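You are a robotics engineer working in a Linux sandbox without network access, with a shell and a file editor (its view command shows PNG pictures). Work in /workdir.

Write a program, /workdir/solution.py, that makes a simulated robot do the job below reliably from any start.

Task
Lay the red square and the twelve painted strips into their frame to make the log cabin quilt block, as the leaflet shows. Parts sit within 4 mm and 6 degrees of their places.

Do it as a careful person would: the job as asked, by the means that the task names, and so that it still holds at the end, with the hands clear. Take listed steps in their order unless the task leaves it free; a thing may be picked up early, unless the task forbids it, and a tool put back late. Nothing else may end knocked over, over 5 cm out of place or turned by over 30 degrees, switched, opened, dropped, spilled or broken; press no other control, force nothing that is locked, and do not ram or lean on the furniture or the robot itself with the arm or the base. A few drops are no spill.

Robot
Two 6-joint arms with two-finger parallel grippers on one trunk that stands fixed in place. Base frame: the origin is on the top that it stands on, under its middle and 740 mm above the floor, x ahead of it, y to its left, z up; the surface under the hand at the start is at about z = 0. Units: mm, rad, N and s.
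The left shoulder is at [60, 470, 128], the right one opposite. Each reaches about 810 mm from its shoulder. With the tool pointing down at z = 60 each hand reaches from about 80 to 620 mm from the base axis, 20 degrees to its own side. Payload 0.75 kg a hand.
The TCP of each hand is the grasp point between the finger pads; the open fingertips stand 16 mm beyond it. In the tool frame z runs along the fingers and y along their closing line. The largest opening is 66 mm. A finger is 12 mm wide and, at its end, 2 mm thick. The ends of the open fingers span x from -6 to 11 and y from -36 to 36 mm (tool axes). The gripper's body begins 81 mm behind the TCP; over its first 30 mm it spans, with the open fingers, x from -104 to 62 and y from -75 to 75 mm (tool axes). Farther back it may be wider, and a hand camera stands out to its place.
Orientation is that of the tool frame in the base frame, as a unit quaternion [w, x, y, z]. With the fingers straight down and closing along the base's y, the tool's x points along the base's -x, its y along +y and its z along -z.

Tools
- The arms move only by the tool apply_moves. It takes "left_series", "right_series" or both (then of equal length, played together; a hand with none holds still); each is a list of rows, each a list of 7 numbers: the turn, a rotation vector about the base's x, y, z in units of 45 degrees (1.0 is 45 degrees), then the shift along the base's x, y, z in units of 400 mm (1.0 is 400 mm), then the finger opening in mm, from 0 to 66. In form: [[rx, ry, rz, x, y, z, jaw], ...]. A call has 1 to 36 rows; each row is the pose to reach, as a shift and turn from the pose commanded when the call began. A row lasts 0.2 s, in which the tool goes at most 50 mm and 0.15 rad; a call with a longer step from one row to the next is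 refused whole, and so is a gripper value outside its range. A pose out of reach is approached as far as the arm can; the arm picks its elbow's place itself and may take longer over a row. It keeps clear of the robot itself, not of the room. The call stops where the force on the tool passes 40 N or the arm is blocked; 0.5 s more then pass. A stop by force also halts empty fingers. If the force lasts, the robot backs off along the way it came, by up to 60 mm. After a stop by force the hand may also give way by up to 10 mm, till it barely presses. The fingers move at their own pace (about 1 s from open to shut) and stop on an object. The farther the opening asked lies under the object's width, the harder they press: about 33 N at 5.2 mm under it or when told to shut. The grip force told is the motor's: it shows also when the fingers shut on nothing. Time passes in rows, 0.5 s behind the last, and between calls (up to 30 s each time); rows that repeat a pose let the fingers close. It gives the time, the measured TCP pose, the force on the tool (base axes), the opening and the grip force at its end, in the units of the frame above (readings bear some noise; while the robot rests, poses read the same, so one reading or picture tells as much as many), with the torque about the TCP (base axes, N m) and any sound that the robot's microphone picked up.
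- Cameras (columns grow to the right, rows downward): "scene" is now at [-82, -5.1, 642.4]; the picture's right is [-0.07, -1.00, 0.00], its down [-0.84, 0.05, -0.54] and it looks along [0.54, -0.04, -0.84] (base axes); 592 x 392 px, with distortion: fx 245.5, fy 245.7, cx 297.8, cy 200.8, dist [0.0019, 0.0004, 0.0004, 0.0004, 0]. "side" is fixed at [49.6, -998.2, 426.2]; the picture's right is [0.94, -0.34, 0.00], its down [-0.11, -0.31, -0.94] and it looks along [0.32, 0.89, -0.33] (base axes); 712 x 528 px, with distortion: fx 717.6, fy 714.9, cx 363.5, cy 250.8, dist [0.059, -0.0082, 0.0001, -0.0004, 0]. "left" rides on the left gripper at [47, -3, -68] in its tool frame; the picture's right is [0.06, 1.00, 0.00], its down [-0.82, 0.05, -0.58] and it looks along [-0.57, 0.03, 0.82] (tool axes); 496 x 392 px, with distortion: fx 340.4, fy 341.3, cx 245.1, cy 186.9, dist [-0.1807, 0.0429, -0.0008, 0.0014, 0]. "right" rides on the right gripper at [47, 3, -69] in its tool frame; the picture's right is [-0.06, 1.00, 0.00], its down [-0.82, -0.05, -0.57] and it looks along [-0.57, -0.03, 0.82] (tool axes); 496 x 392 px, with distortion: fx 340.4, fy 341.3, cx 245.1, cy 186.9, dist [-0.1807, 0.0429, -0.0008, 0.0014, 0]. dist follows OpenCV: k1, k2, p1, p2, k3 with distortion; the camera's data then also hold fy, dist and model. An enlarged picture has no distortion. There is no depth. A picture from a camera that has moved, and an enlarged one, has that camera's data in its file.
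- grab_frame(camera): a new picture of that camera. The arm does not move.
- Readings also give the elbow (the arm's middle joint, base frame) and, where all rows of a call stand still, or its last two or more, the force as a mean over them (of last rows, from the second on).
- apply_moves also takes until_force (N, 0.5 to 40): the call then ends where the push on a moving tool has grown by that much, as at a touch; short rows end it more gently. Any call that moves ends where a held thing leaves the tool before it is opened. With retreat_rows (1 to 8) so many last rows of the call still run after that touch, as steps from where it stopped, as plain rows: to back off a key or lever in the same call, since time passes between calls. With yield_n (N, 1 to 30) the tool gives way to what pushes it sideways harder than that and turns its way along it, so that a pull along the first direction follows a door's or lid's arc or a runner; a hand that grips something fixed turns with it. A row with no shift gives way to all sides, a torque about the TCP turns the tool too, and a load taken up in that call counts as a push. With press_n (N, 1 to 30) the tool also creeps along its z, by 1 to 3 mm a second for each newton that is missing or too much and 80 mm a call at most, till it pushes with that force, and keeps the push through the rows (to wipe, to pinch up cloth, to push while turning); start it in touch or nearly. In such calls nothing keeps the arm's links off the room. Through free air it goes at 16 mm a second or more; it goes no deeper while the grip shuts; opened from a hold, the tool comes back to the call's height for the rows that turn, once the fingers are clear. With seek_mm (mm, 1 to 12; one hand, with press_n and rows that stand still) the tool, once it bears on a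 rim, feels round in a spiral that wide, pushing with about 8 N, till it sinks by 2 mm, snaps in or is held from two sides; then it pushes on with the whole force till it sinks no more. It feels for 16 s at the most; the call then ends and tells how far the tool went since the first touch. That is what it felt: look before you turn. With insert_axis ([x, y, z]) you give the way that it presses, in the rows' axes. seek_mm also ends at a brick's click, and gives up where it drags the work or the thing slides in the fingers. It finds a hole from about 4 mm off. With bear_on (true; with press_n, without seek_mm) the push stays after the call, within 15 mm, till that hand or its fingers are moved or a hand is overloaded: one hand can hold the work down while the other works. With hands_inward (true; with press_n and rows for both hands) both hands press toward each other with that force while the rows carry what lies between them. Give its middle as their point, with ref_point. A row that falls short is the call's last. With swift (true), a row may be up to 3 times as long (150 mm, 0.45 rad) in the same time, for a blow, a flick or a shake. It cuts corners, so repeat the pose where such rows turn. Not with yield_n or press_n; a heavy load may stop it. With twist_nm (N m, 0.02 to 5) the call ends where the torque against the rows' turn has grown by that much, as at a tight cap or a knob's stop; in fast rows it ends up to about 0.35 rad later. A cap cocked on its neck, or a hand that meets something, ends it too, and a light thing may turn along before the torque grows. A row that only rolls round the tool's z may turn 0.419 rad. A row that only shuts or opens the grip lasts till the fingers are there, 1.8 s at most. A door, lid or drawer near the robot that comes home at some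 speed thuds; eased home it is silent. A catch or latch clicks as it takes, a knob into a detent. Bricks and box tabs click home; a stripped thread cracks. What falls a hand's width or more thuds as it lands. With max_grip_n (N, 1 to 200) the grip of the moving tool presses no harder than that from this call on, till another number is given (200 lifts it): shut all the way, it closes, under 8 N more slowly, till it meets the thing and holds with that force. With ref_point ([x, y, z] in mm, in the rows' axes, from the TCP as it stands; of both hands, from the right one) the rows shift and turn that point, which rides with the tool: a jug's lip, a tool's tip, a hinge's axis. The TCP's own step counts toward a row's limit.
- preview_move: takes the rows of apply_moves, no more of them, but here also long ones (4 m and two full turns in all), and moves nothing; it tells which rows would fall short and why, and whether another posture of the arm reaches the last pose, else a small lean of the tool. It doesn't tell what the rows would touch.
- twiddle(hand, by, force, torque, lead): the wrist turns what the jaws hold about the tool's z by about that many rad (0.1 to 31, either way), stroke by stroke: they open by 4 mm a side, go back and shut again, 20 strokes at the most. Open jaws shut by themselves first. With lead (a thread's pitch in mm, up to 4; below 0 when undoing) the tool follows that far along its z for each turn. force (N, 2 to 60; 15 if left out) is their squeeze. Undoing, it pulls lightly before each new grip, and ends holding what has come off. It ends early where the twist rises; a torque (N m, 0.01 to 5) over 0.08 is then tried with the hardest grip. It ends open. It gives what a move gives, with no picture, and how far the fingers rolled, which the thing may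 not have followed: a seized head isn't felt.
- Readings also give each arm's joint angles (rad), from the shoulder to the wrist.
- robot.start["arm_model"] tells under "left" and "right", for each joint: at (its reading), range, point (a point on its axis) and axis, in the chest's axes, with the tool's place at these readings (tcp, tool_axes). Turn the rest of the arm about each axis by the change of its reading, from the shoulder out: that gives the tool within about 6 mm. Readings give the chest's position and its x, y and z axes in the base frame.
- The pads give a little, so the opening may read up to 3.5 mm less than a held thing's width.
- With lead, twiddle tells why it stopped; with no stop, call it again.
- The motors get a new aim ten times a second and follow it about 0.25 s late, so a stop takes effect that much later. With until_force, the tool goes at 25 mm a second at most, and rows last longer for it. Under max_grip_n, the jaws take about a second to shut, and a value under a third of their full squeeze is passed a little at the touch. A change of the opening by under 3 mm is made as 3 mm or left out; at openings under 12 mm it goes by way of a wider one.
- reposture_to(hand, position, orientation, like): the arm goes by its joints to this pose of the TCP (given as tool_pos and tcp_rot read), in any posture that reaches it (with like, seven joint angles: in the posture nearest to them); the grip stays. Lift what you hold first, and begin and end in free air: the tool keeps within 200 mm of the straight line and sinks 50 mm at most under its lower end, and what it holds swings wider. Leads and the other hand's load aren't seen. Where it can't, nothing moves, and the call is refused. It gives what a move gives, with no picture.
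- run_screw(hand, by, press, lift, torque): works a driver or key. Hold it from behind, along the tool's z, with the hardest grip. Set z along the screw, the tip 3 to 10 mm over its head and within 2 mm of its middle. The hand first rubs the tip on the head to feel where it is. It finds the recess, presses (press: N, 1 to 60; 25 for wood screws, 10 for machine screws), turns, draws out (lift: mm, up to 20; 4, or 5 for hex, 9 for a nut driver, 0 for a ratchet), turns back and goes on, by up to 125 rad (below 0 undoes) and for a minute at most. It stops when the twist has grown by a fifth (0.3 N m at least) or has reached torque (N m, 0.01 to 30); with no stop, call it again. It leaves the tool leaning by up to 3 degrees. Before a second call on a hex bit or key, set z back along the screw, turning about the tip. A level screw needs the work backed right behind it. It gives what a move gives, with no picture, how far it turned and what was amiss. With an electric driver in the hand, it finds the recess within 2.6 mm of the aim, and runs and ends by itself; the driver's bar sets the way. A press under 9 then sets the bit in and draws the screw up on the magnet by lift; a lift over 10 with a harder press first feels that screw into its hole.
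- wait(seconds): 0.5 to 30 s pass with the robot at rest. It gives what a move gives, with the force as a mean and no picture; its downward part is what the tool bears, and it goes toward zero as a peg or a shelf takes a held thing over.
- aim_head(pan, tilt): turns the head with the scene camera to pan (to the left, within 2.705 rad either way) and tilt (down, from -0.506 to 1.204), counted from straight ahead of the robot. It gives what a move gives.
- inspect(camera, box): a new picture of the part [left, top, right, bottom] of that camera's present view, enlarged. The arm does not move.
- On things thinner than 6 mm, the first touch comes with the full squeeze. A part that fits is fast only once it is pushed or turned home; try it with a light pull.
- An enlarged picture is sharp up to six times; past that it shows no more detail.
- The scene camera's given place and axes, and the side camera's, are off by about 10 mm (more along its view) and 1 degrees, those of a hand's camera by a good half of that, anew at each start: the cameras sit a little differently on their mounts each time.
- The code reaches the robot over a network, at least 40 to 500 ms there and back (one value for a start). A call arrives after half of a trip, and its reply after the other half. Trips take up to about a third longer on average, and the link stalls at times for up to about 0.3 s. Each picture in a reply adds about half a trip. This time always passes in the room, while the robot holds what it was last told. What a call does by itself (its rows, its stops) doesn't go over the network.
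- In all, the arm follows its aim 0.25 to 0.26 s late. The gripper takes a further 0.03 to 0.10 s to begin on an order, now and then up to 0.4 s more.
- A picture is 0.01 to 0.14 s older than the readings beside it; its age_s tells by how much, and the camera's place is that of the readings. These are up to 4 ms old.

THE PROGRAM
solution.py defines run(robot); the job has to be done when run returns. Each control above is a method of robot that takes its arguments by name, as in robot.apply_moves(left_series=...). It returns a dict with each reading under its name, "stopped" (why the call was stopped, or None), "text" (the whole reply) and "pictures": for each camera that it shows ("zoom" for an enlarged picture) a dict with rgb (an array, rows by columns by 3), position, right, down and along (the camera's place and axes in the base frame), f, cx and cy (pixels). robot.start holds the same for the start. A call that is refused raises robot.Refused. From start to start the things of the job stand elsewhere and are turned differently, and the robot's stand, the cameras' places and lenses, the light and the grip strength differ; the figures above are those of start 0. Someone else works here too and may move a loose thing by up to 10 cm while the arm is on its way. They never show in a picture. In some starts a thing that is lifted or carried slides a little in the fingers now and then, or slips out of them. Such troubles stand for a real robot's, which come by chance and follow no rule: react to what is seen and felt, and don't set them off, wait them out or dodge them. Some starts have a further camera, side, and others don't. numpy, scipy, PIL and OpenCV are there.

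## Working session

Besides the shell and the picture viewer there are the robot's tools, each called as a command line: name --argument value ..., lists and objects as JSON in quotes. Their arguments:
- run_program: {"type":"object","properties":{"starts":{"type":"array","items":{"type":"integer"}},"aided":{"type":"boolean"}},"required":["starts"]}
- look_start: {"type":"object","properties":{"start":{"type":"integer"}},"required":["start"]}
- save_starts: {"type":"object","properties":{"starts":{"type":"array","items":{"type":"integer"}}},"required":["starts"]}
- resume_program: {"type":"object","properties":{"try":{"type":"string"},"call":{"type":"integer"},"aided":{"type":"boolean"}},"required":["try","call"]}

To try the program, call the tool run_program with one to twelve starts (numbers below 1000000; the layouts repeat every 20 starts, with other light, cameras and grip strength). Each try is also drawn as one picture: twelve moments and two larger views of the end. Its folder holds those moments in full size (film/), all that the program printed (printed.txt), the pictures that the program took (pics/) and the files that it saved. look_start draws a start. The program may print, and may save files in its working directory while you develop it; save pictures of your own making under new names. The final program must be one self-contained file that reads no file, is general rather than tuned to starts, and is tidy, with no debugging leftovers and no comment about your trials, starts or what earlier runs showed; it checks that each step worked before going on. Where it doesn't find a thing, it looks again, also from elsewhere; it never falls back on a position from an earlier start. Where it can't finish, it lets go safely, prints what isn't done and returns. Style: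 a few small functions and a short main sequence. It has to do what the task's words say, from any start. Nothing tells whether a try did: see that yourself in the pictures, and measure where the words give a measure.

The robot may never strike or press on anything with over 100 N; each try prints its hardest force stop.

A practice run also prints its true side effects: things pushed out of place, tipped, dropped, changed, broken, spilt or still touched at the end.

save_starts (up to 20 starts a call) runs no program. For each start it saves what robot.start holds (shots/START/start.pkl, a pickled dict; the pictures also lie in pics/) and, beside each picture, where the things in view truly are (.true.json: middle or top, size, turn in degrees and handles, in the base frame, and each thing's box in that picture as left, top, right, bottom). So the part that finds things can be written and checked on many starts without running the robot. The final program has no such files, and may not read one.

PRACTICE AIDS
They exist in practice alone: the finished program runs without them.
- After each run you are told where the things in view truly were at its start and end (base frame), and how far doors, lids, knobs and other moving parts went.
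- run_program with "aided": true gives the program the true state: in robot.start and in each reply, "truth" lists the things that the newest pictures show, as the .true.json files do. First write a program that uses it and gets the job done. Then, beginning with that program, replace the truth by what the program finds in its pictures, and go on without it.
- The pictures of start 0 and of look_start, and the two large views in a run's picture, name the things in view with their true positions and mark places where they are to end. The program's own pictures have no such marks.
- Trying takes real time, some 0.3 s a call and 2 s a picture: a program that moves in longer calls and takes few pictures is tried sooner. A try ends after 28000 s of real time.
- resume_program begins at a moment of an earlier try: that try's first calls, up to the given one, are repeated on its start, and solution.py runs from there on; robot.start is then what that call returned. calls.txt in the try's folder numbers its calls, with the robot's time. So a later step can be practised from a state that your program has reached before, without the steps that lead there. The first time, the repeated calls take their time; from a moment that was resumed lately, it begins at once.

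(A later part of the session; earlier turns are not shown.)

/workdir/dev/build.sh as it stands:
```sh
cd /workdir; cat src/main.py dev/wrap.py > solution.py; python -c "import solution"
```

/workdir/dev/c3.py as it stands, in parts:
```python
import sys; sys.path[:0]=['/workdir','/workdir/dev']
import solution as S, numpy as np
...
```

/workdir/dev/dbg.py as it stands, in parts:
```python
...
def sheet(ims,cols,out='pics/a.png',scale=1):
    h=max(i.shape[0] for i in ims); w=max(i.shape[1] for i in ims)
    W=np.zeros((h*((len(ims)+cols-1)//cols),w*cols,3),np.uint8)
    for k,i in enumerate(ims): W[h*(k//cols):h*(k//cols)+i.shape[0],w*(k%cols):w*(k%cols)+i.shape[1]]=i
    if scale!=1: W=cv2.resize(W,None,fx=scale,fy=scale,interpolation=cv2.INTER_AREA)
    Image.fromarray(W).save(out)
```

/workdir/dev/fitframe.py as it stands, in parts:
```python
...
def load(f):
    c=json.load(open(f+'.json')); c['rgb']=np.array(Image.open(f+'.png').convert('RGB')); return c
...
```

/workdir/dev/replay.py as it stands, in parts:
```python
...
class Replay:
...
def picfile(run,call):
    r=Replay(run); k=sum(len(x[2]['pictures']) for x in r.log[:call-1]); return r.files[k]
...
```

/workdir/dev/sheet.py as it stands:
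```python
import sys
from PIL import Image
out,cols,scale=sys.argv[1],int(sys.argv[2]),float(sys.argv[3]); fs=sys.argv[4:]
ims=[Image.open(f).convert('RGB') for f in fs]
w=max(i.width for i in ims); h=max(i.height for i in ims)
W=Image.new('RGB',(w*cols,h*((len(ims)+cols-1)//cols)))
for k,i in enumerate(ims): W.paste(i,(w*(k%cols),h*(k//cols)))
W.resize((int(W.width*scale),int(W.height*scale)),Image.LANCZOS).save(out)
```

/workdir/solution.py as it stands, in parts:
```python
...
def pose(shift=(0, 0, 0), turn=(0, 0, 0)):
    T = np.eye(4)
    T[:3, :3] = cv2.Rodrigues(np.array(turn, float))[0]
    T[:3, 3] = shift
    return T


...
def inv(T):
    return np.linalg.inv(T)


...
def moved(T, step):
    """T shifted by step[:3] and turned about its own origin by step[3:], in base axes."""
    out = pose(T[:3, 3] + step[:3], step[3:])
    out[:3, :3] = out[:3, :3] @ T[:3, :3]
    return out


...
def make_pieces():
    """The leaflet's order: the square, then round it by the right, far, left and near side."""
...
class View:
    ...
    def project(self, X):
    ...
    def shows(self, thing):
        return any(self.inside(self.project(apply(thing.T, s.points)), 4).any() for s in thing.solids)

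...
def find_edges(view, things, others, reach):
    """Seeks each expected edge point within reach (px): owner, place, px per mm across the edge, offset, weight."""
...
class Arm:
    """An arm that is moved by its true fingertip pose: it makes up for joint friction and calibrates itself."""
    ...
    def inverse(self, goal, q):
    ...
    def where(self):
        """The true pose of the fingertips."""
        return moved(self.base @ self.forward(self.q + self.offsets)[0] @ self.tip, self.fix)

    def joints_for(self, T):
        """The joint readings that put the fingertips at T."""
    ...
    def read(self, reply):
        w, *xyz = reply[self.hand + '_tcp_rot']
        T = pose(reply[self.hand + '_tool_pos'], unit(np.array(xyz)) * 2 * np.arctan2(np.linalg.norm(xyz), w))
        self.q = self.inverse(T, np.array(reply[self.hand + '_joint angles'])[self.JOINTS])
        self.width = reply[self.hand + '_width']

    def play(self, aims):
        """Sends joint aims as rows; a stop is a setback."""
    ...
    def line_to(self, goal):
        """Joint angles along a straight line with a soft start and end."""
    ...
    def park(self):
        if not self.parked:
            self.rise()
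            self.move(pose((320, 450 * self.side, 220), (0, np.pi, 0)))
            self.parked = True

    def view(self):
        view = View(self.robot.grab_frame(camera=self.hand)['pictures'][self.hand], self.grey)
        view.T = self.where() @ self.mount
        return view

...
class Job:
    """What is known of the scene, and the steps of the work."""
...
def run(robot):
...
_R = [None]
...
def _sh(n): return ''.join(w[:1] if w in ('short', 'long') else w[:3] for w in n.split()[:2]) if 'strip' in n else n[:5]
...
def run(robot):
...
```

View /workdir/pics/s.png

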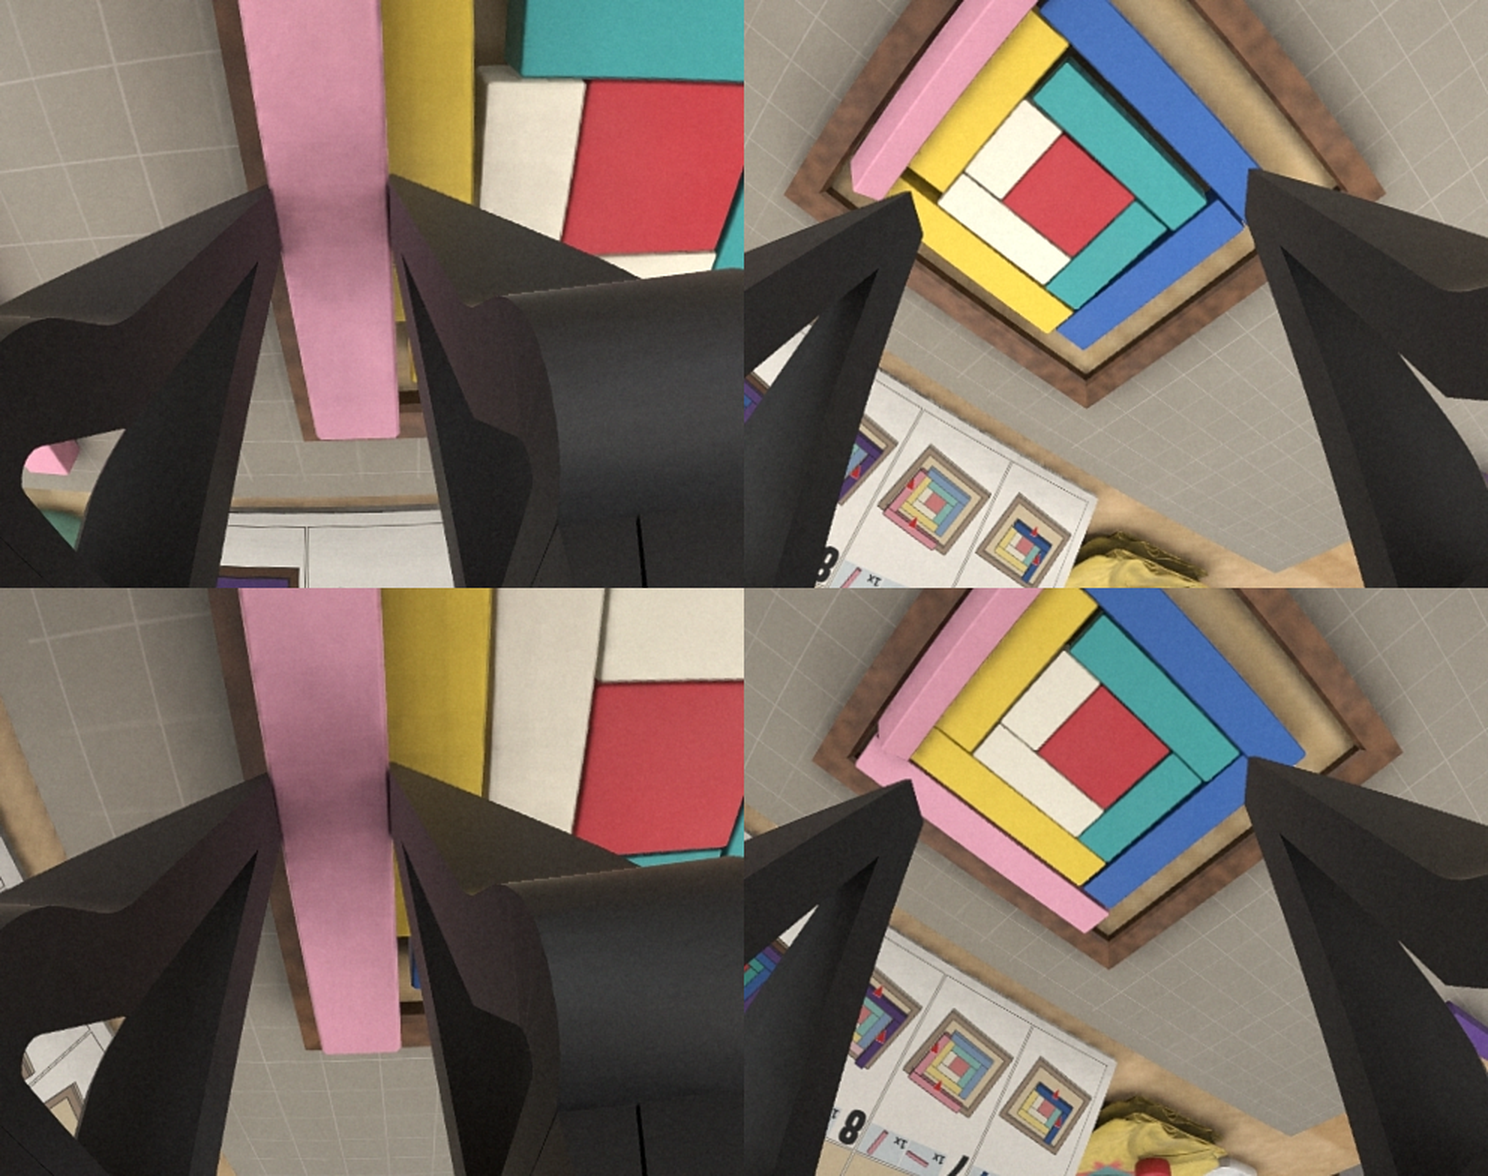

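```bash
cd /workdir && cat > dev/c4.py <<'E'
import sys; sys.path[:0]=['/workdir','/workdir/dev']
import solution as S, numpy as np
from replay import *
old=S.Job.look
def look(job,arm):
    v=old(job,arm)
    if arm.held:
        p=arm.held; tr=S._R[0].truth; c=S._R[0].log[-1][2]
        t=[x for x in c['truth'] if x['name'].replace('center','red')==p.name]
        F=job.frame.T; ft=tr['frame']; a=np.radians((ft['turn']+45)%90-45) if 'turn' in ft else 0
        G=S.pose((*ft['centre'][:2],23),(0,0,a))@S.inv(F)
        print('#',S._R[0].n,p.name,'est',(G@arm.where()@arm.hold)[:3,3],'true',t[0]['centre'] if t else None,'tip',(G@arm.where())[:3,3],'hold',S.inv(arm.hold)[:3,3], {k:v for k,v in t[0].items() if k not in('name','centre','box','size')})
    return v
S.Job.look=look
try: S.run(Replay(sys.argv[1]))
except Done: pass
E
python dev/c4.py 009_start0 | grep '^#\|Error' | sed -e 's/  */ /g'; python - <<'E'
import pickle
d=pickle.load(open('/workdir/runs/009_start0/rec.pkl','rb'))
for i in list(range(284,296))+list(range(329,348)):
    n,k,c=d['log'][i-1]
    if n=='apply_moves': print(i,c['right_wrist_force'],c['right_ft_torque'],c['right_gripper_force'],c['right_width'], [k for k in c if 'sound' in k])
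print(d['log'][330][2]['truth'][0])
E
```

```text
# 33 red square est [387.8 -85.5 72. ] true [388.0, -85.0, 73.0] tip [388.1 -79.7 73. ] hold [ 5.8 -0.2 1. ] {'yaw': -91.0, 'tilt': 1, 'foot_top_z': [65.0, 81.0]}
# 37 red square est [390.7 -85.3 51.6] true [391.0, -85.0, 53.0] tip [390.9 -79.7 54.2] hold [ 5.7 -0.2 2.3] {'yaw': -90.0, 'tilt': 4, 'foot_top_z': [44.0, 62.0]}
# 76 short cream strip est [ 383.9 -126.4 76.5] true [387.0, -127.0, 76.0] tip [ 386.7 -126.6 74.2] hold [ 2.6 -0.2 -2.4] {'yaw': 180.0, 'tilt': 1, 'foot_top_z': [68.0, 83.0]}
# 78 short cream strip est [ 389.2 -126.1 53.8] true [394.0, -127.0, 52.0] tip [ 391.7 -126.5 51.3] hold [ 2.5 -0.4 -2.5] {'yaw': -180.0, 'tilt': 4, 'foot_top_z': [43.0, 61.0]}
# 111 long cream strip est [ 426.4 -104.7 78.6] true [427.0, -103.0, 79.0] tip [ 426.5 -102.9 77.4] hold [-1.8 0.1 -1.2] {'yaw': 90.0, 'tilt': 0, 'foot_top_z': [71.0, 86.0]}
# 113 long cream strip est [ 428.7 -100. 52.9] true [429.0, -99.0, 53.0] tip [428.7 -99.6 52.2] hold [-0.5 0. -0.7] {'yaw': 90.0, 'tilt': 1, 'foot_top_z': [45.0, 60.0]}
# 133 short teal strip est [400. -55.3 76.7] true [401.0, -55.0, 77.0] tip [400.8 -55.3 76.7] hold [-0.8 -0.1 -0. ] {'yaw': 180.0, 'tilt': 1, 'foot_top_z': [69.0, 85.0]}
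# 136 short teal strip est [400.5 -53.6 46. ] true [401.0, -54.0, 47.0] tip [401.4 -53.6 49.1] hold [-0.9 -0. 3.1] {'yaw': 180.0, 'tilt': 1, 'foot_top_z': [38.0, 55.0]}
# 155 long teal strip est [348. -89.6 79.3] true [348.0, -89.0, 79.0] tip [348. -88.4 76.7] hold [ 1.3 0.1 -2.7] {'yaw': 90.0, 'tilt': 1, 'foot_top_z': [71.0, 87.0]}
# 157 long teal strip est [353.5 -89.9 52.3] true [353.0, -88.0, 52.0] tip [353.5 -88.3 49.5] hold [ 1.6 0.1 -2.8] {'yaw': 90.0, 'tilt': 0, 'foot_top_z': [44.0, 60.0]}
# 201 short yellow strip est [ 388.9 -149.3 78. ] true [391.0, -150.0, 77.0] tip [ 390.1 -149.3 81.5] hold [-1.3 0.1 3.6] {'yaw': -179.0, 'tilt': 0, 'foot_top_z': [69.0, 84.0]}
# 204 short yellow strip est [ 389.7 -150.2 49.6] true [393.0, -151.0, 49.0] tip [ 391. -150.3 53.5] hold [-1.3 0.1 3.9] {'yaw': 180.0, 'tilt': 0, 'foot_top_z': [41.0, 56.0]}
# 221 long yellow strip est [ 444.8 -105.3 71.7] true [445.0, -105.0, 72.0] tip [ 444.9 -105.5 71.9] hold [-0.2 -0. 0.2] {'yaw': -90.0, 'tilt': 1, 'foot_top_z': [64.0, 80.0]}
# 225 long yellow strip est [ 449. -100.9 52.6] true [449.0, -101.0, 52.0] tip [ 449.1 -101.7 52.4] hold [-0.8 -0.1 -0.2] {'yaw': -90.0, 'tilt': 0, 'foot_top_z': [45.0, 60.0]}
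# 249 short blue strip est [399.8 -31. 86.9] true [400.0, -31.0, 88.0] tip [382.5 -30.8 82.1] hold [17.2 -0.3 -5. ] {'yaw': 0.0, 'tilt': 1, 'foot_top_z': [80.0, 96.0]}
# 253 short blue strip est [403.2 -31.5 53.3] true [402.0, -31.0, 53.0] tip [385.5 -31.1 47.8] hold [17.7 -0.2 -5.3] {'yaw': 0.0, 'tilt': 1, 'foot_top_z': [45.0, 61.0]}
# 284 long blue strip est [324. -92.1 79.4] true [324.0, -91.0, 80.0] tip [323.9 -91.1 78.1] hold [ 1. 0. -1.2] {'yaw': -90.0, 'tilt': 0, 'foot_top_z': [72.0, 87.0]}
# 287 long blue strip est [330.8 -88.8 51.5] true [331.0, -87.0, 51.0] tip [330.7 -87.5 49.4] hold [ 1.4 0.1 -2.1] {'yaw': -90.0, 'tilt': 1, 'foot_top_z': [43.0, 59.0]}
# 329 short pink strip est [ 390.2 -171.4 80.8] true [390.0, -171.0, 81.0] tip [ 390.1 -171.3 82.1] hold [-0.1 0.1 1.3] {'yaw': 180.0, 'tilt': 1, 'foot_top_z': [73.0, 89.0]}
# 331 short pink strip est [ 390.5 -171.7 52.3] true [390.0, -172.0, 53.0] tip [ 390. -171.5 54.3] hold [-0.4 0.3 2.1] {'yaw': -180.0, 'tilt': 1, 'foot_top_z': [44.0, 61.0]}
# 358 long pink strip est [ 467.5 -102.7 73.8] true [468.0, -102.0, 73.0] tip [ 467.5 -102.1 74.3] hold [ 0.7 -0. 0.5] {'yaw': -90.0, 'tilt': 0, 'foot_top_z': [65.0, 81.0]}
# 361 long pink strip est [471.3 -99. 51.1] true [472.0, -98.0, 50.0] tip [471.3 -97.6 51.4] hold [ 1.4 -0. 0.3] {'yaw': -90.0, 'tilt': 1, 'foot_top_z': [42.0, 59.0]}
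# 403 short purple strip est [397.6 -7.6 67.6] true [398.0, -8.0, 67.0] tip [397. -7.7 68.9] hold [0.6 0.1 1.3] {'yaw': -180.0, 'tilt': 5, 'foot_top_z': [58.0, 77.0]}
285 [-4.0, -4.3, 2.3] [-0.11, 0.03, -0.08] 32.8 20.5 []
286 [0.3, 3.1, -1.5] [-0.02, -0.06, -0.09] 33.2 20.5 []
288 [4.1, 7.8, 2.0] [-0.08, 0.06, -0.05] 32.8 20.5 []
289 [1.1, 3.3, 12.4] [-0.16, -0.09, 0.16] 32.7 20.5 []
290 [1.2, 2.7, 16.0] [-0.2, -0.08, 0.15] 32.9 20.5 []
291 [1.5, 0.7, 15.3] [0.03, -0.29, 0.07] 32.4 20.5 []
292 [2.4, 2.5, 19.8] [0.01, -0.33, 0.08] 32.9 20.5 []
293 [-1.2, 2.0, 12.0] [-0.1, 0.05, 0.05] 33.0 20.5 []
294 [-0.4, 0.1, -1.0] [-0.01, 0.03, -0.06] 32.5 20.5 []
295 [-3.3, -5.0, -1.7] [0.01, 0.01, -0.01] 33.2 20.5 []
330 [1.9, -0.1, 3.5] [-0.03, 0.1, 0.07] 32.9 20.5 []
332 [-0.6, -1.9, 7.1] [0.04, 0.23, 0.03] 33.1 20.5 []
333 [-4.4, -5.6, 8.6] [0.11, 0.06, 0.09] 33.1 20.5 []
334 [-3.3, -5.9, 11.2] [0.26, 0.05, 0.1] 33.0 20.5 []
335 [-3.2, -5.6, 13.5] [0.2, 0.03, -0.05] 32.7 20.6 []
336 [-2.4, -3.9, 14.3] [0.0, 0.05, -0.01] 33.1 20.6 []
337 [-2.4, -3.8, 15.6] [0.03, 0.07, -0.01] 33.5 20.6 []
338 [-7.2, -8.8, 15.2] [0.14, -0.03, -0.01] 32.4 20.6 []
339 [-0.2, -3.9, 19.5] [-0.05, 0.2, 0.1] 32.8 20.6 []
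340 [1.8, -0.7, 18.4] [0.01, 0.15, 0.12] 33.3 20.6 []
341 [0.6, -3.4, 16.0] [0.19, -0.11, 0.11] 33.5 20.6 []
342 [-1.5, -5.2, 13.1] [0.3, -0.04, -0.05] 32.8 20.6 []
343 [1.4, -4.1, 15.6] [0.27, -0.18, -0.1] 33.0 20.6 []
344 [4.6, 0.1, 22.5] [0.07, 0.12, -0.13] 33.3 20.6 []
345 [3.4, -0.8, 22.4] [0.12, 0.08, -0.12] 32.9 20.6 []
346 [1.2, -3.6, 19.4] [0.25, 0.14, -0.09] 0.0 32.0 []
347 [0.6, 1.0, -4.4] [0.02, -0.06, 0.03] 0.0 32.6 []
{'name': 'quilt block frame', 'centre': [390.0, -90.0, 23.0], 'size': [209.0, 209.0, 19.0], 'yaw': 90.0, 'tilt': 0, 'foot_top_z': [13.0, 32.0]}
```

```bash
cd /workdir && python - <<'E'
import pickle,numpy as np,sys
sys.path[:0]=['/workdir']
import solution as S
P={p.name.replace('red','center'):p for p in S.make_pieces()}
d=pickle.load(open('/workdir/runs/009_start0/rec.pkl','rb'))
for i in (51,85,123,146,176,213,234,269,304,331,350,373):
    n,k,c=d['log'][i-1]
    out=[]
    for t in c['truth']:
        if t['name'] in P:
            e=np.array(t['centre'])-(390,-90,24)-P[t['name']].place[:3,3]
            if abs(e).max()<15: out.append(f"{S._sh(t['name'])}{e[0]:+.0f},{e[1]:+.0f},{e[2]-.5:+.0f}/{(t['yaw']+45)%90-45:.0f}t{t['tilt']}")
    print(i,' '.join(out))
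E
grep BLOCK runs/009_start0/printed.txt | sed -e 's/  */ /g' | sed -n '16,18p'; grep "^\[33[01] " runs/009_start0/printed.txt
```

```text
51 cente-2,+1,+0/0t0
85 cente-2,+6,+0/2t0 scre+4,+0,+0/-5t0
123 cente-7,+6,+0/-1t0 scre-1,-1,+0/-2t0 lcre+0,+0,+0/0t0
146 cente-7,-2,+0/0t0 scre-1,-2,+0/0t0 lcre+0,-2,+0/0t0 stea+1,-1,+0/0t0
176 cente-2,-3,+0/1t0 scre+0,-3,+0/1t0 lcre+0,-2,+0/0t0 stea+2,+1,+0/0t0 ltea-11,+2,+3/1t90
213 cente-1,+1,+0/0t0 scre+0,+2,+0/0t0 lcre+0,+0,+0/0t0 stea+2,+1,+0/0t0 ltea-11,+2,+3/1t90 syel+3,-1,+0/0t0
234 cente-2,+1,+0/0t0 scre-2,+1,+0/0t0 lcre-2,+1,+0/0t0 stea+0,+1,+0/0t0 ltea-11,+2,+3/1t90 syel+0,+0,+0/0t0 lyel+1,+1,+0/0t0
269 cente-1,-7,+0/3t0 scre+0,-7,+0/3t0 lcre+0,-6,+0/3t0 stea+1,-7,+0/3t0 ltea-11,+0,+3/1t90 syel+1,-7,+0/3t0 lyel+1,+0,+0/0t0 sblu-2,+0,+0/0t0
304 cente+5,-7,+0/-1t0 scre+5,-7,+0/-1t0 lcre+5,-6,+0/-1t0 stea+6,-6,+0/0t0 ltea+6,+1,+0/-1t180 syel+1,-7,+0/2t0 lyel+5,+0,+0/-1t0 sblu+1,+1,+0/-1t0 lblu+0,+2,+0/0t0
331 cente+5,-7,+0/-1t0 scre+5,-7,+0/-1t0 lcre+5,-6,+0/-1t0 stea+6,-6,+0/0t0 ltea+6,+1,+0/-1t180 syel+1,-7,+0/2t0 lyel+5,+0,+0/-1t0 sblu+1,+1,+0/-1t0 lblu+0,+2,+0/0t0
350 cente+5,-1,+0/2t0 scre+5,-1,+0/2t0 lcre+5,+0,+0/1t0 stea+5,-1,+0/2t0 ltea+5,+1,+0/0t180 syel+0,-1,+0/2t0 lyel+6,+1,+0/0t0 sblu+1,+1,+0/-1t0 lblu+0,+2,+0/0t0 spin-1,+1,+5/1t60
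373 cente-1,-1,+0/0t0 scre-1,-1,+0/0t0 lcre-1,+0,+0/0t0 stea-1,+0,+0/0t0 ltea-1,+1,+0/0t180 syel-1,-1,+0/1t0 lyel-2,+0,+0/0t0 sblu-2,+1,+0/0t0 lblu-1,+2,+0/0t0 spin-2,+0,+5/1t62 lpin+0,+3,+0/0t0
[373 687s] BLOCK frame [400. -91.7 23. ] 0.6 tilt 0 m0.95 red s[-0.4 -1.6 0.4 0.1] scre[0.8 0.8 0. 0.6] lcre[ 0.5 -1.3 -0. 0. ] stea[-0.4 -0.6 -0. 0.2] ltea[1.3 0.9 0. 0.4] syel[ 0.4 3. -5.2 1. ] lyel[ 0.4 -1.5 -0. -0.1] sblu[-1.5 1.3 -0. -0.4] lblu[ 1.7 1.8 0. -0.1] spin[ 2.7 0.2 -0. 0.5] lpin[-2.6 0.1 -0. -0.3]
[376 696s] BLOCK frame [399.2 -90.2 23. ] 0.6 tilt 0 m0.90 red s[-1.1 -2.2 0.1 0.5] scre[0.8 1.5 0. 0. ] lcre[ 1.5 -1.3 -0. -0.1] stea[-0.2 -1.3 -0. -0.7] ltea[0.2 0.8 0. 0.8] syel[ 0.6 6.2 -3.7 0. ] lyel[ 1.4 -1.6 -0. -0.4] sblu[-1. 0.4 -0. -0.4] lblu[1.3 1.4 0. 0.1] spin[ 0.6 5.8 -0. 0.2] lpin[-2.1 0.6 -0. -0.4]
[384 711s] BLOCK frame [398.4 -89.7 23. ] 0.5 tilt 0 m0.82 red s[-1.6 -1.1 1.2 0.6] scre[ 0.6 0.8 -0. 0.3] lcre[ 1. -1.3 -0. -0.5] stea[-0.3 -1.2 -0. -0.6] ltea[0.2 0.7 0. 0.7] syel[1.7 1.1 0. 0.1] lyel[ 1.1 -1.8 -0. -0.4] sblu[-1.1 0.5 -0. -0.4] lblu[1.3 1.3 0. 0.1] spin[ 0.5 5.4 -0. 0.3] lpin[ 3. 0.3 -0. -0.4]
[330 623s]     move right [ 397.4 -171.2   52.8] n 1 err [ 0.8 -1.2  1.5 -0.  -0.1 -0.1]
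[331 623s]   sight right True at [ 398.3 -172.2   54.3] innov [-0.3  0.4 -0.1  0.1  0.1  0.1] fix [-0.3  0.4 -0.1  0.1  0.1  0.1] frame:31/0.94 red s:25/0.68 scre:24/0.83 lcre:1/1.00 stea:4/0.67 ltea:24/0.89 syel:10/0.50 lyel:2/0.11 lpin:22/1.00
[331 623s]     hold [-0.4  0.3  2.1] rot [-0.7  0.5  0.1] m 52/0.74 w 20.5
```

```bash
cd /workdir && grep BLOCK runs/009_start0/printed.txt | sed -e 's/  */ /g' | sed -n '3,15p' | cut -c1-330; grep "^\[\(269\|304\) .*sight" runs/009_start0/printed.txt| sed -e 's/  */ /g'; python - <<'E'
import sys; sys.path[:0]=['/workdir/dev']
from replay import *
import subprocess
fs=[picfile('009_start0',n) for n in (85,176,269,304,378,432)]
subprocess.run(['python','dev/sheet.py','pics/s.png','3','1']+fs)
E
```

```text
[54 128s] BLOCK frame [397.8 -91.1 23. ] 0.5 tilt 0 m0.97 red s[-1.5 1.1 0. -0.4]
[68 156s] BLOCK frame [397.8 -91.5 23. ] 0.5 tilt 0 m0.99 red s[-1.4 1.1 0. -0.3]
[85 184s] BLOCK frame [397.7 -91.7 23. ] 0.5 tilt 0 m0.99 red s[-1.4 6.1 -0. 1.6] scre[-3.8 0.2 0. -4.9]
[123 253s] BLOCK frame [398.9 -91.6 23. ] 0.6 tilt 0 m0.99 red s[-7. 5.9 -0. -0.2] scre[ 3.1 0.8 0. -2.4] lcre[-0.4 -0.2 -0. -0.4]
[146 294s] BLOCK frame [398.4 -90.2 23. ] 0.5 tilt 0 m0.97 red s[-7. -2.4 0. -0.3] scre[3.5 2.1 0. 0.1] lcre[ 2.1 -0.1 -0. -0.4] stea[ 1. -0.5 -0. 0.3]
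[176 341s] BLOCK frame [398.6 -90.8 23. ] 0.6 tilt 0 m0.98 red s[-2.2 -3.3 0. 0.3] scre[3.2 2.8 0. 1.3] lcre[ 2.2 -0. -0. -0.4] stea[ 1.6 0.9 -0. 0.2] ltea[ 3.9 10.6 -1.3 2.6]
[213 413s] BLOCK frame [398.1 -91.6 23. ] 0.5 tilt 0 m0.98 red s[-0.2 2.8 -4. -0.5] scre[-1.3 -1.7 -3.6 -0. ] lcre[-0.4 0.3 -0. -0.6] stea[ 1.7 1.3 -0. 0.2] ltea[ 4. 11.1 -0.8 3.1] syel[-3. 0.7 0. -0.1]
[234 446s] BLOCK frame [398.8 -91.3 23. ] 0.6 tilt 0 m0.97 red s[-1.3 0.6 0. 0. ] scre[ 4.9 -1.4 0. 0. ] lcre[-0.8 -1.9 -0. -0.4] stea[-0. 1.4 -0. 0.3] ltea[ 3.4 11.4 1.4 1.5] syel[-0.2 0.5 -0. 0.1] lyel[-0.4 0.7 -0. 0.4]
[237 455s] BLOCK frame [398.1 -90.8 23. ] 0.5 tilt 0 m0.90 red s[-1.4 0.7 0. -0.3] scre[ 2.7 -0.9 0. 0. ] lcre[-0.2 -1.8 -0. -0.2] stea[ 0.1 0.7 -0. -0.2] ltea[ 1.1 11.3 2.2 1. ] syel[ 0. 1.4 -0. -0.2] lyel[ 0.1 1.1 -0. 0.3]
[269 511s] BLOCK frame [397.8 -88.9 23. ] 0.5 tilt 0 m0.92 red s[-0.6 -7.2 0. 3.3] scre[0.5 6.8 0. 1. ] lcre[ 5. -0.7 -0. 1.3] stea[ 0.7 -7. -0. 1.8] ltea[-1. 11.2 2.2 0.4] syel[-0.9 6.7 0. 2.3] lyel[ 0.6 1.2 -0. 0.1] sblu[-1.6 -0.5 -0. -0.2]
[272 520s] BLOCK frame [397.8 -89.8 23. ] 0.6 tilt 0 m0.96 red s[-0.3 -8.2 0. 3.3] scre[3.5 4.9 2.8 3.5] lcre[ 5.4 -0.4 -0. 1.9] stea[ 0.8 -6.9 -0. 2.6] ltea[ 0.7 11.1 1.7 0.8] syel[-1.3 6.8 0. 3.3] lyel[ 0.2 1.3 -0. 0.5] sblu[-1.8 0.1 -0. -0.3]
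[304 567s] BLOCK frame [395.6 -90.1 23. ] 0.5 tilt 0 m0.93 red s[ 7.6 -7.6 -0.5 -0.6] scre[-5.3 6.7 0. 0. ] lcre[ 6. 4.6 -0. 0.1] stea[ 6.4 -5.8 -0. 0.7] ltea[ 0.8 -5.7 0. -0.5] syel[-1.9 7.6 0. 2.6] lyel[ 0.5 4.6 -0. -1.1] sblu[ 0.4 1. -0. -0.8] lblu[ 0.1 0. -0. 0. ]
[350 650s] BLOCK frame [397.1 -92.3 23. ] 0.5 tilt 0 m0.94 red s[ 4.9 -2.1 1.3 0.4] scre[-5.8 0.6 0. 1.2] lcre[ 0.3 5.2 -0. -0. ] stea[ 5.5 -1.4 -0. 1.6] ltea[ 1.3 -4.9 0. -0.1] syel[ 0. 1.5 -0.5 1. ] lyel[-0.4 5.6 -0. -0.5] sblu[ 0.6 1.1 -0. -0.8] lblu[ 2.3 0.3 -0. -0.3] spin[-0.4 -0.8 -0. 1.2]
[269 511s] sight left True at [316.7 44.9 158.7] innov [-0.2 1.7 -0.1 -0.1 -0.1 0.1] fix [-0.1 1. 0. -0. -0.1 0.1] frame:276/0.92 red s:42/0.52 scre:36/0.78 lcre:45/0.75 stea:69/0.91 ltea:105/0.93 syel:79/0.92 lyel:86/0.95 sblu:133/0.92 lblu:139/0.94 lpin:161/0.89 lpur:87/0.91
[304 567s] sight right True at [ 363.5 -129.1 159.5] innov [-1.6 0.1 -0. 0.1 0.3 0.1] fix [-1.4 0.2 -0. 0.1 0.3 0.1] frame:236/0.93 red s:24/0.52 scre:32/0.70 lcre:50/0.89 stea:53/0.72 ltea:71/0.59 syel:62/0.81 lyel:94/0.94 sblu:87/0.89 lblu:107/0.98 spin:104/0.87 spur:21/1.00
```

View /workdir/pics/s.png

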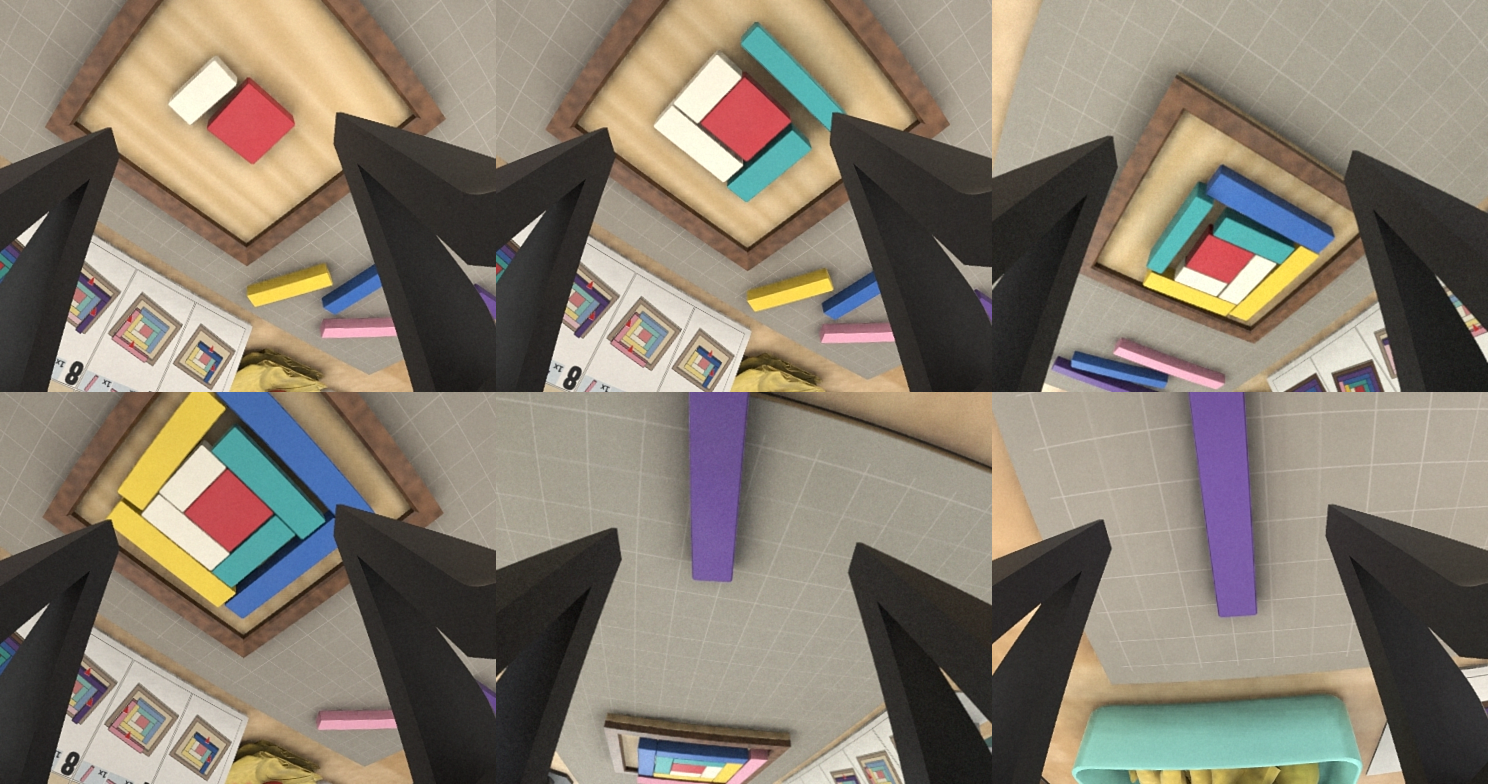

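```bash
cd /workdir && cat > dev/dbg.py <<'E'
import numpy as np, cv2, pickle, json, sys
from PIL import Image
sys.path[:0]=['/workdir','/workdir/dev']
import solution as S
from replay import *
np.set_printoptions(precision=1,suppress=True,linewidth=200)
PAL=np.array([(128,128,128),(255,0,0),(255,255,255),(0,200,180),(255,255,0),(0,60,255),(255,150,220),(140,0,220),(130,60,0),(0,0,0),(190,190,190)],np.uint8)
def draw(view,things,s=2,others=(),reach=2.5):
    im=cv2.resize(np.clip(view.raw,0,255).astype(np.uint8),None,fx=s,fy=s,interpolation=cv2.INTER_CUBIC)
    things=[t for t in things if view.shows(t)]
    if things:
        owner,X,slope,off,w=S.find_edges(view,things,list(others),reach)
        if len(X):
            for p,o,ww in zip((view.project(X)+.5)*s-.5,off,w):
                cv2.circle(im,(int(round(p[0])),int(round(p[1]))),1 if s<3 else 2,(255,0,0) if ww==0 else (0,255,0) if abs(o)<1.2 else (255,0,255),-1)
    return im
def labels(view,s=2): return cv2.resize(PAL[view.label],None,fx=s,fy=s,interpolation=cv2.INTER_NEAREST)
def sheet(ims,cols,out='pics/a.png',scale=1):
    h=max(i.shape[0] for i in ims); w=max(i.shape[1] for i in ims)
    W=np.zeros((h*((len(ims)+cols-1)//cols),w*cols,3),np.uint8)
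    for k,i in enumerate(ims): W[h*(k//cols):h*(k//cols)+i.shape[0],w*(k%cols):w*(k%cols)+i.shape[1]]=i
    if scale!=1: W=cv2.resize(W,None,fx=scale,fy=scale,interpolation=cv2.INTER_AREA)
    Image.fromarray(W).save(out)
E
cat > dev/d1.py <<'E'
# draw the fit after look() at the given call numbers: d1.py RUN n n n
from dbg import *
want=list(map(int,sys.argv[2:])); ims=[]
old=S.Job.look
def look(job,arm,*a,**k):
    try: v=old(job,arm,*a,**k)
    finally: pass
    if S._R[0].n in want:
        ims.append(draw(v,job.things(arm.held))); ims.append(labels(v)); pickle.dump((v.raw,v.rgb,v.label),open(f'pics/v{S._R[0].n}.pkl','wb'))
    return v
S.Job.look=look
S._say=lambda *a:None
try: S.run(Replay(sys.argv[1],max(want)+1))
except Done: pass
sheet(ims,2,scale=.75)
E
cp solution.py dev/sol009.py; python dev/d1.py 009_start0 239 432; python - <<'E'
import pickle,numpy as np
raw,rgb,lab=pickle.load(open('/workdir/pics/v432.pkl','rb'))
for u in range(205,222): print(u,rgb[100,u].round(),lab[100,u])
for u in range(248,264): print(u,rgb[100,u].round(),lab[100,u])
E
```

```text
the fingers missed the short cream strip
the short purple strip is not where it was
the short purple strip is not where it was
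the frame has moved
the long purple strip is not where it was
the long purple strip is not where it was
the long purple strip is not where it was
205 [107. 106. 108.] 10
206 [104. 103. 108.] 10
207 [105. 104. 115.] 10
208 [107. 101. 127.] 7
209 [107.  94. 143.] 7
210 [112.  91. 164.] 7
211 [118.  93. 182.] 7
212 [120.  95. 190.] 7
213 [121.  95. 192.] 7
214 [121.  96. 192.] 7
215 [123.  97. 193.] 7
216 [123.  98. 194.] 7
217 [123.  98. 194.] 7
218 [123.  98. 194.] 7
219 [122.  98. 195.] 7
220 [122.  97. 194.] 7
221 [122.  96. 193.] 7
248 [120.  96. 192.] 7
249 [120.  96. 192.] 7
250 [121.  95. 192.] 7
251 [120.  94. 190.] 7
252 [120.  94. 190.] 7
253 [122.  96. 192.] 7
254 [122.  97. 192.] 7
255 [121.  96. 190.] 7
256 [113.  91. 176.] 7
257 [102.  84. 152.] 7
258 [104.  92. 138.] 7
259 [103.  96. 120.] 7
260 [101.  98. 107.] 10
261 [101. 101. 104.] 10
262 [103. 103. 104.] 10
263 [106. 105. 106.] 10
```

View /workdir/pics/a.png

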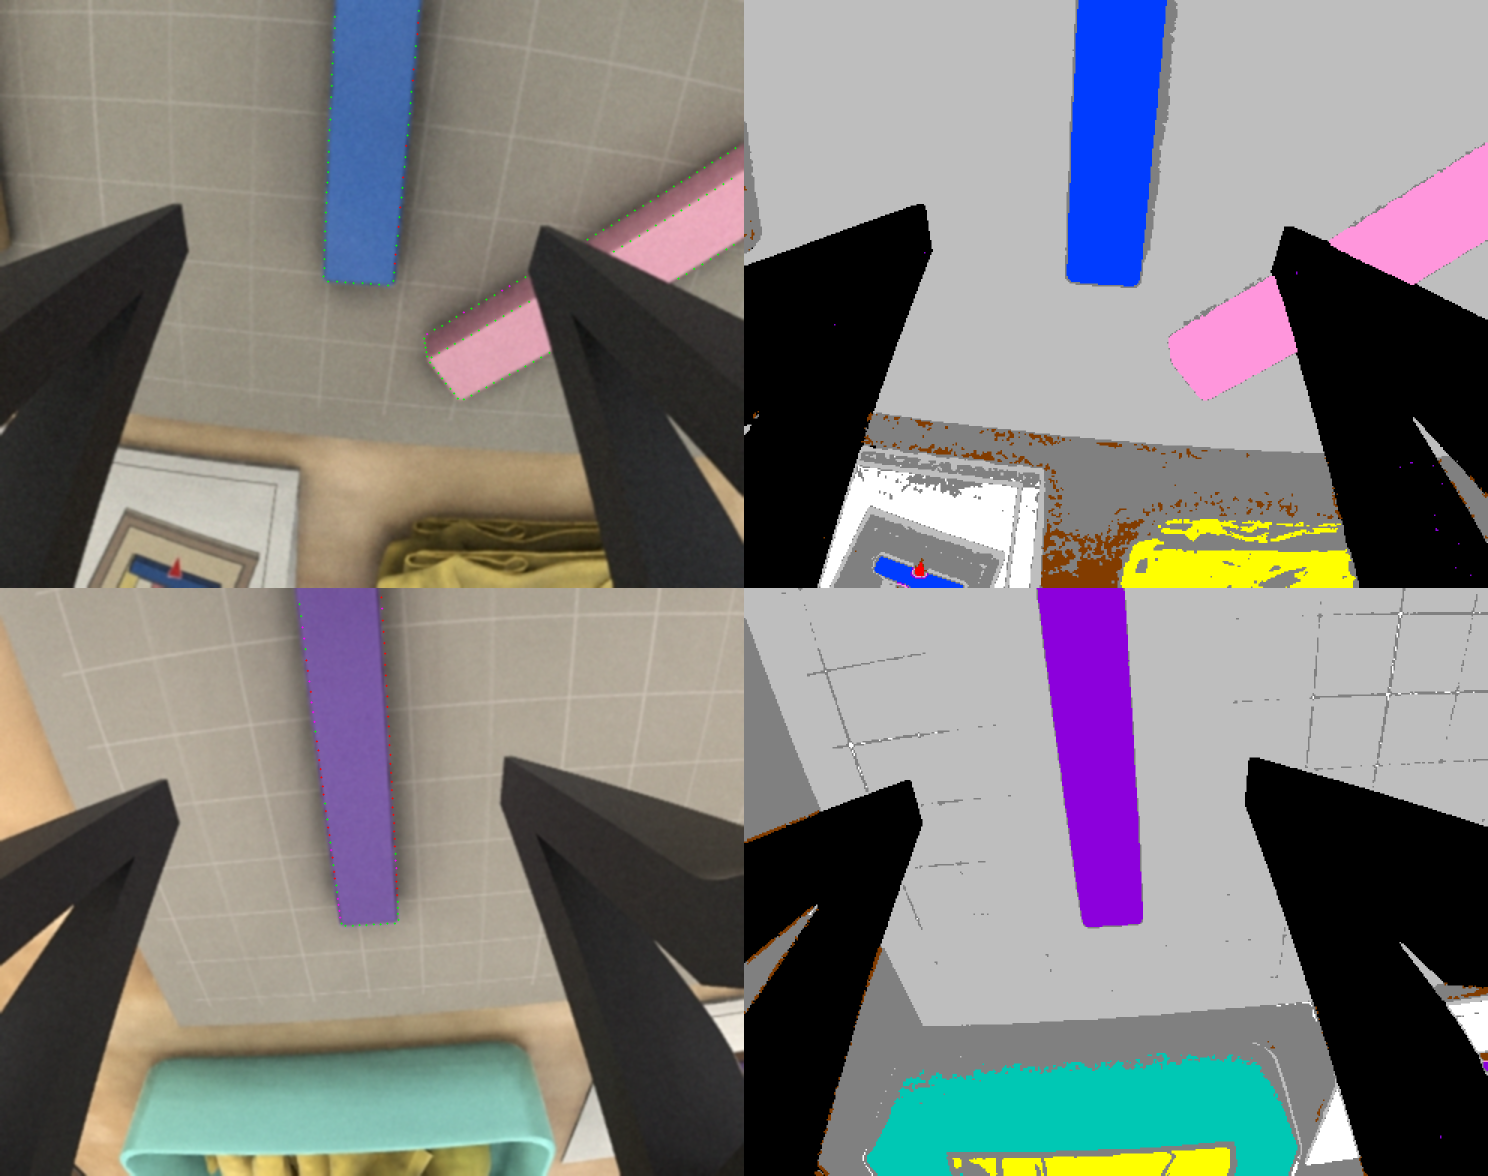

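```bash
cd /workdir && cat > dev/e4.py <<'E'

def _run(robot):
    rng = np.random.default_rng(1)
    out = []
    arms = [Arm(robot, 'right'), Arm(robot, 'left')]
    for arm in arms:
        arm.park()
    for arm in arms:
        T = pose((320, 450 * arm.side, 220), (0, np.pi, 0))
        r = robot.reposture_to(hand=arm.hand, position=T[:3, 3].tolist(), orientation=[0, 0, 1, 0], like=np.insert(arm.q, 2, 0).tolist())
        print(r['text'][:300])
        arm.read(r)
        arm.aim = arm.inverse(T, arm.q)
        print('q-aim', (arm.q - arm.aim) * 1e3)
    for arm in arms:
        s = arm.side
        for spot in ((390, 100 * s), (400, 0), (135, 0), (420, 400 * s), (250, 250 * s)):
            arm.sag = np.clip(arm.q - arm.aim, -.02, .02) * [0, 1, 1, 0, 0, 0]
            base = pose((*spot, 90), (0, 0, rng.uniform(-1, 1))) @ pose(turn=(0, np.pi, 0))
            for k in range(13):
                rows = (2, 4, 8)[k % 3]
                T = moved(base, np.r_[rng.normal(0, (2, 5)[k % 2], 3), rng.normal(0, .005, 3)])
                goal = arm.joints_for(T)
                q0 = arm.q
                path = arm.line_to(goal)
                if len(path) - 1 < rows:
                    path = q0 + ((1 - np.cos(np.linspace(0, np.pi, rows + 1))) / 2)[:, None] * (goal - q0)
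                way = np.sign(path[-1] - path[-2])
                aims = path[1:] - arm.sag + way * arm.FRICTION
                arm.play([*aims, aims[-1]])
                c = robot.log[-1][2]
                out.append(dict(hand=arm.hand, spot=spot, k=k, rows=len(aims), q0=q0, goal=goal, q=arm.q, qr=np.array(c[arm.hand + '_joint angles'])[arm.JOINTS], aim=arm.aim, way=way, f=c[arm.hand + '_wrist_force']))
                if k == 0:
                    arm.sag = arm.sag + arm.q - goal
        arm.parked = False
        arm.park()
    _pk.dump(out, open('out.pkl', 'wb'))
E
sh dev/build.sh; cat dev/e4.py >> solution.py
```

```text
(no output)
```

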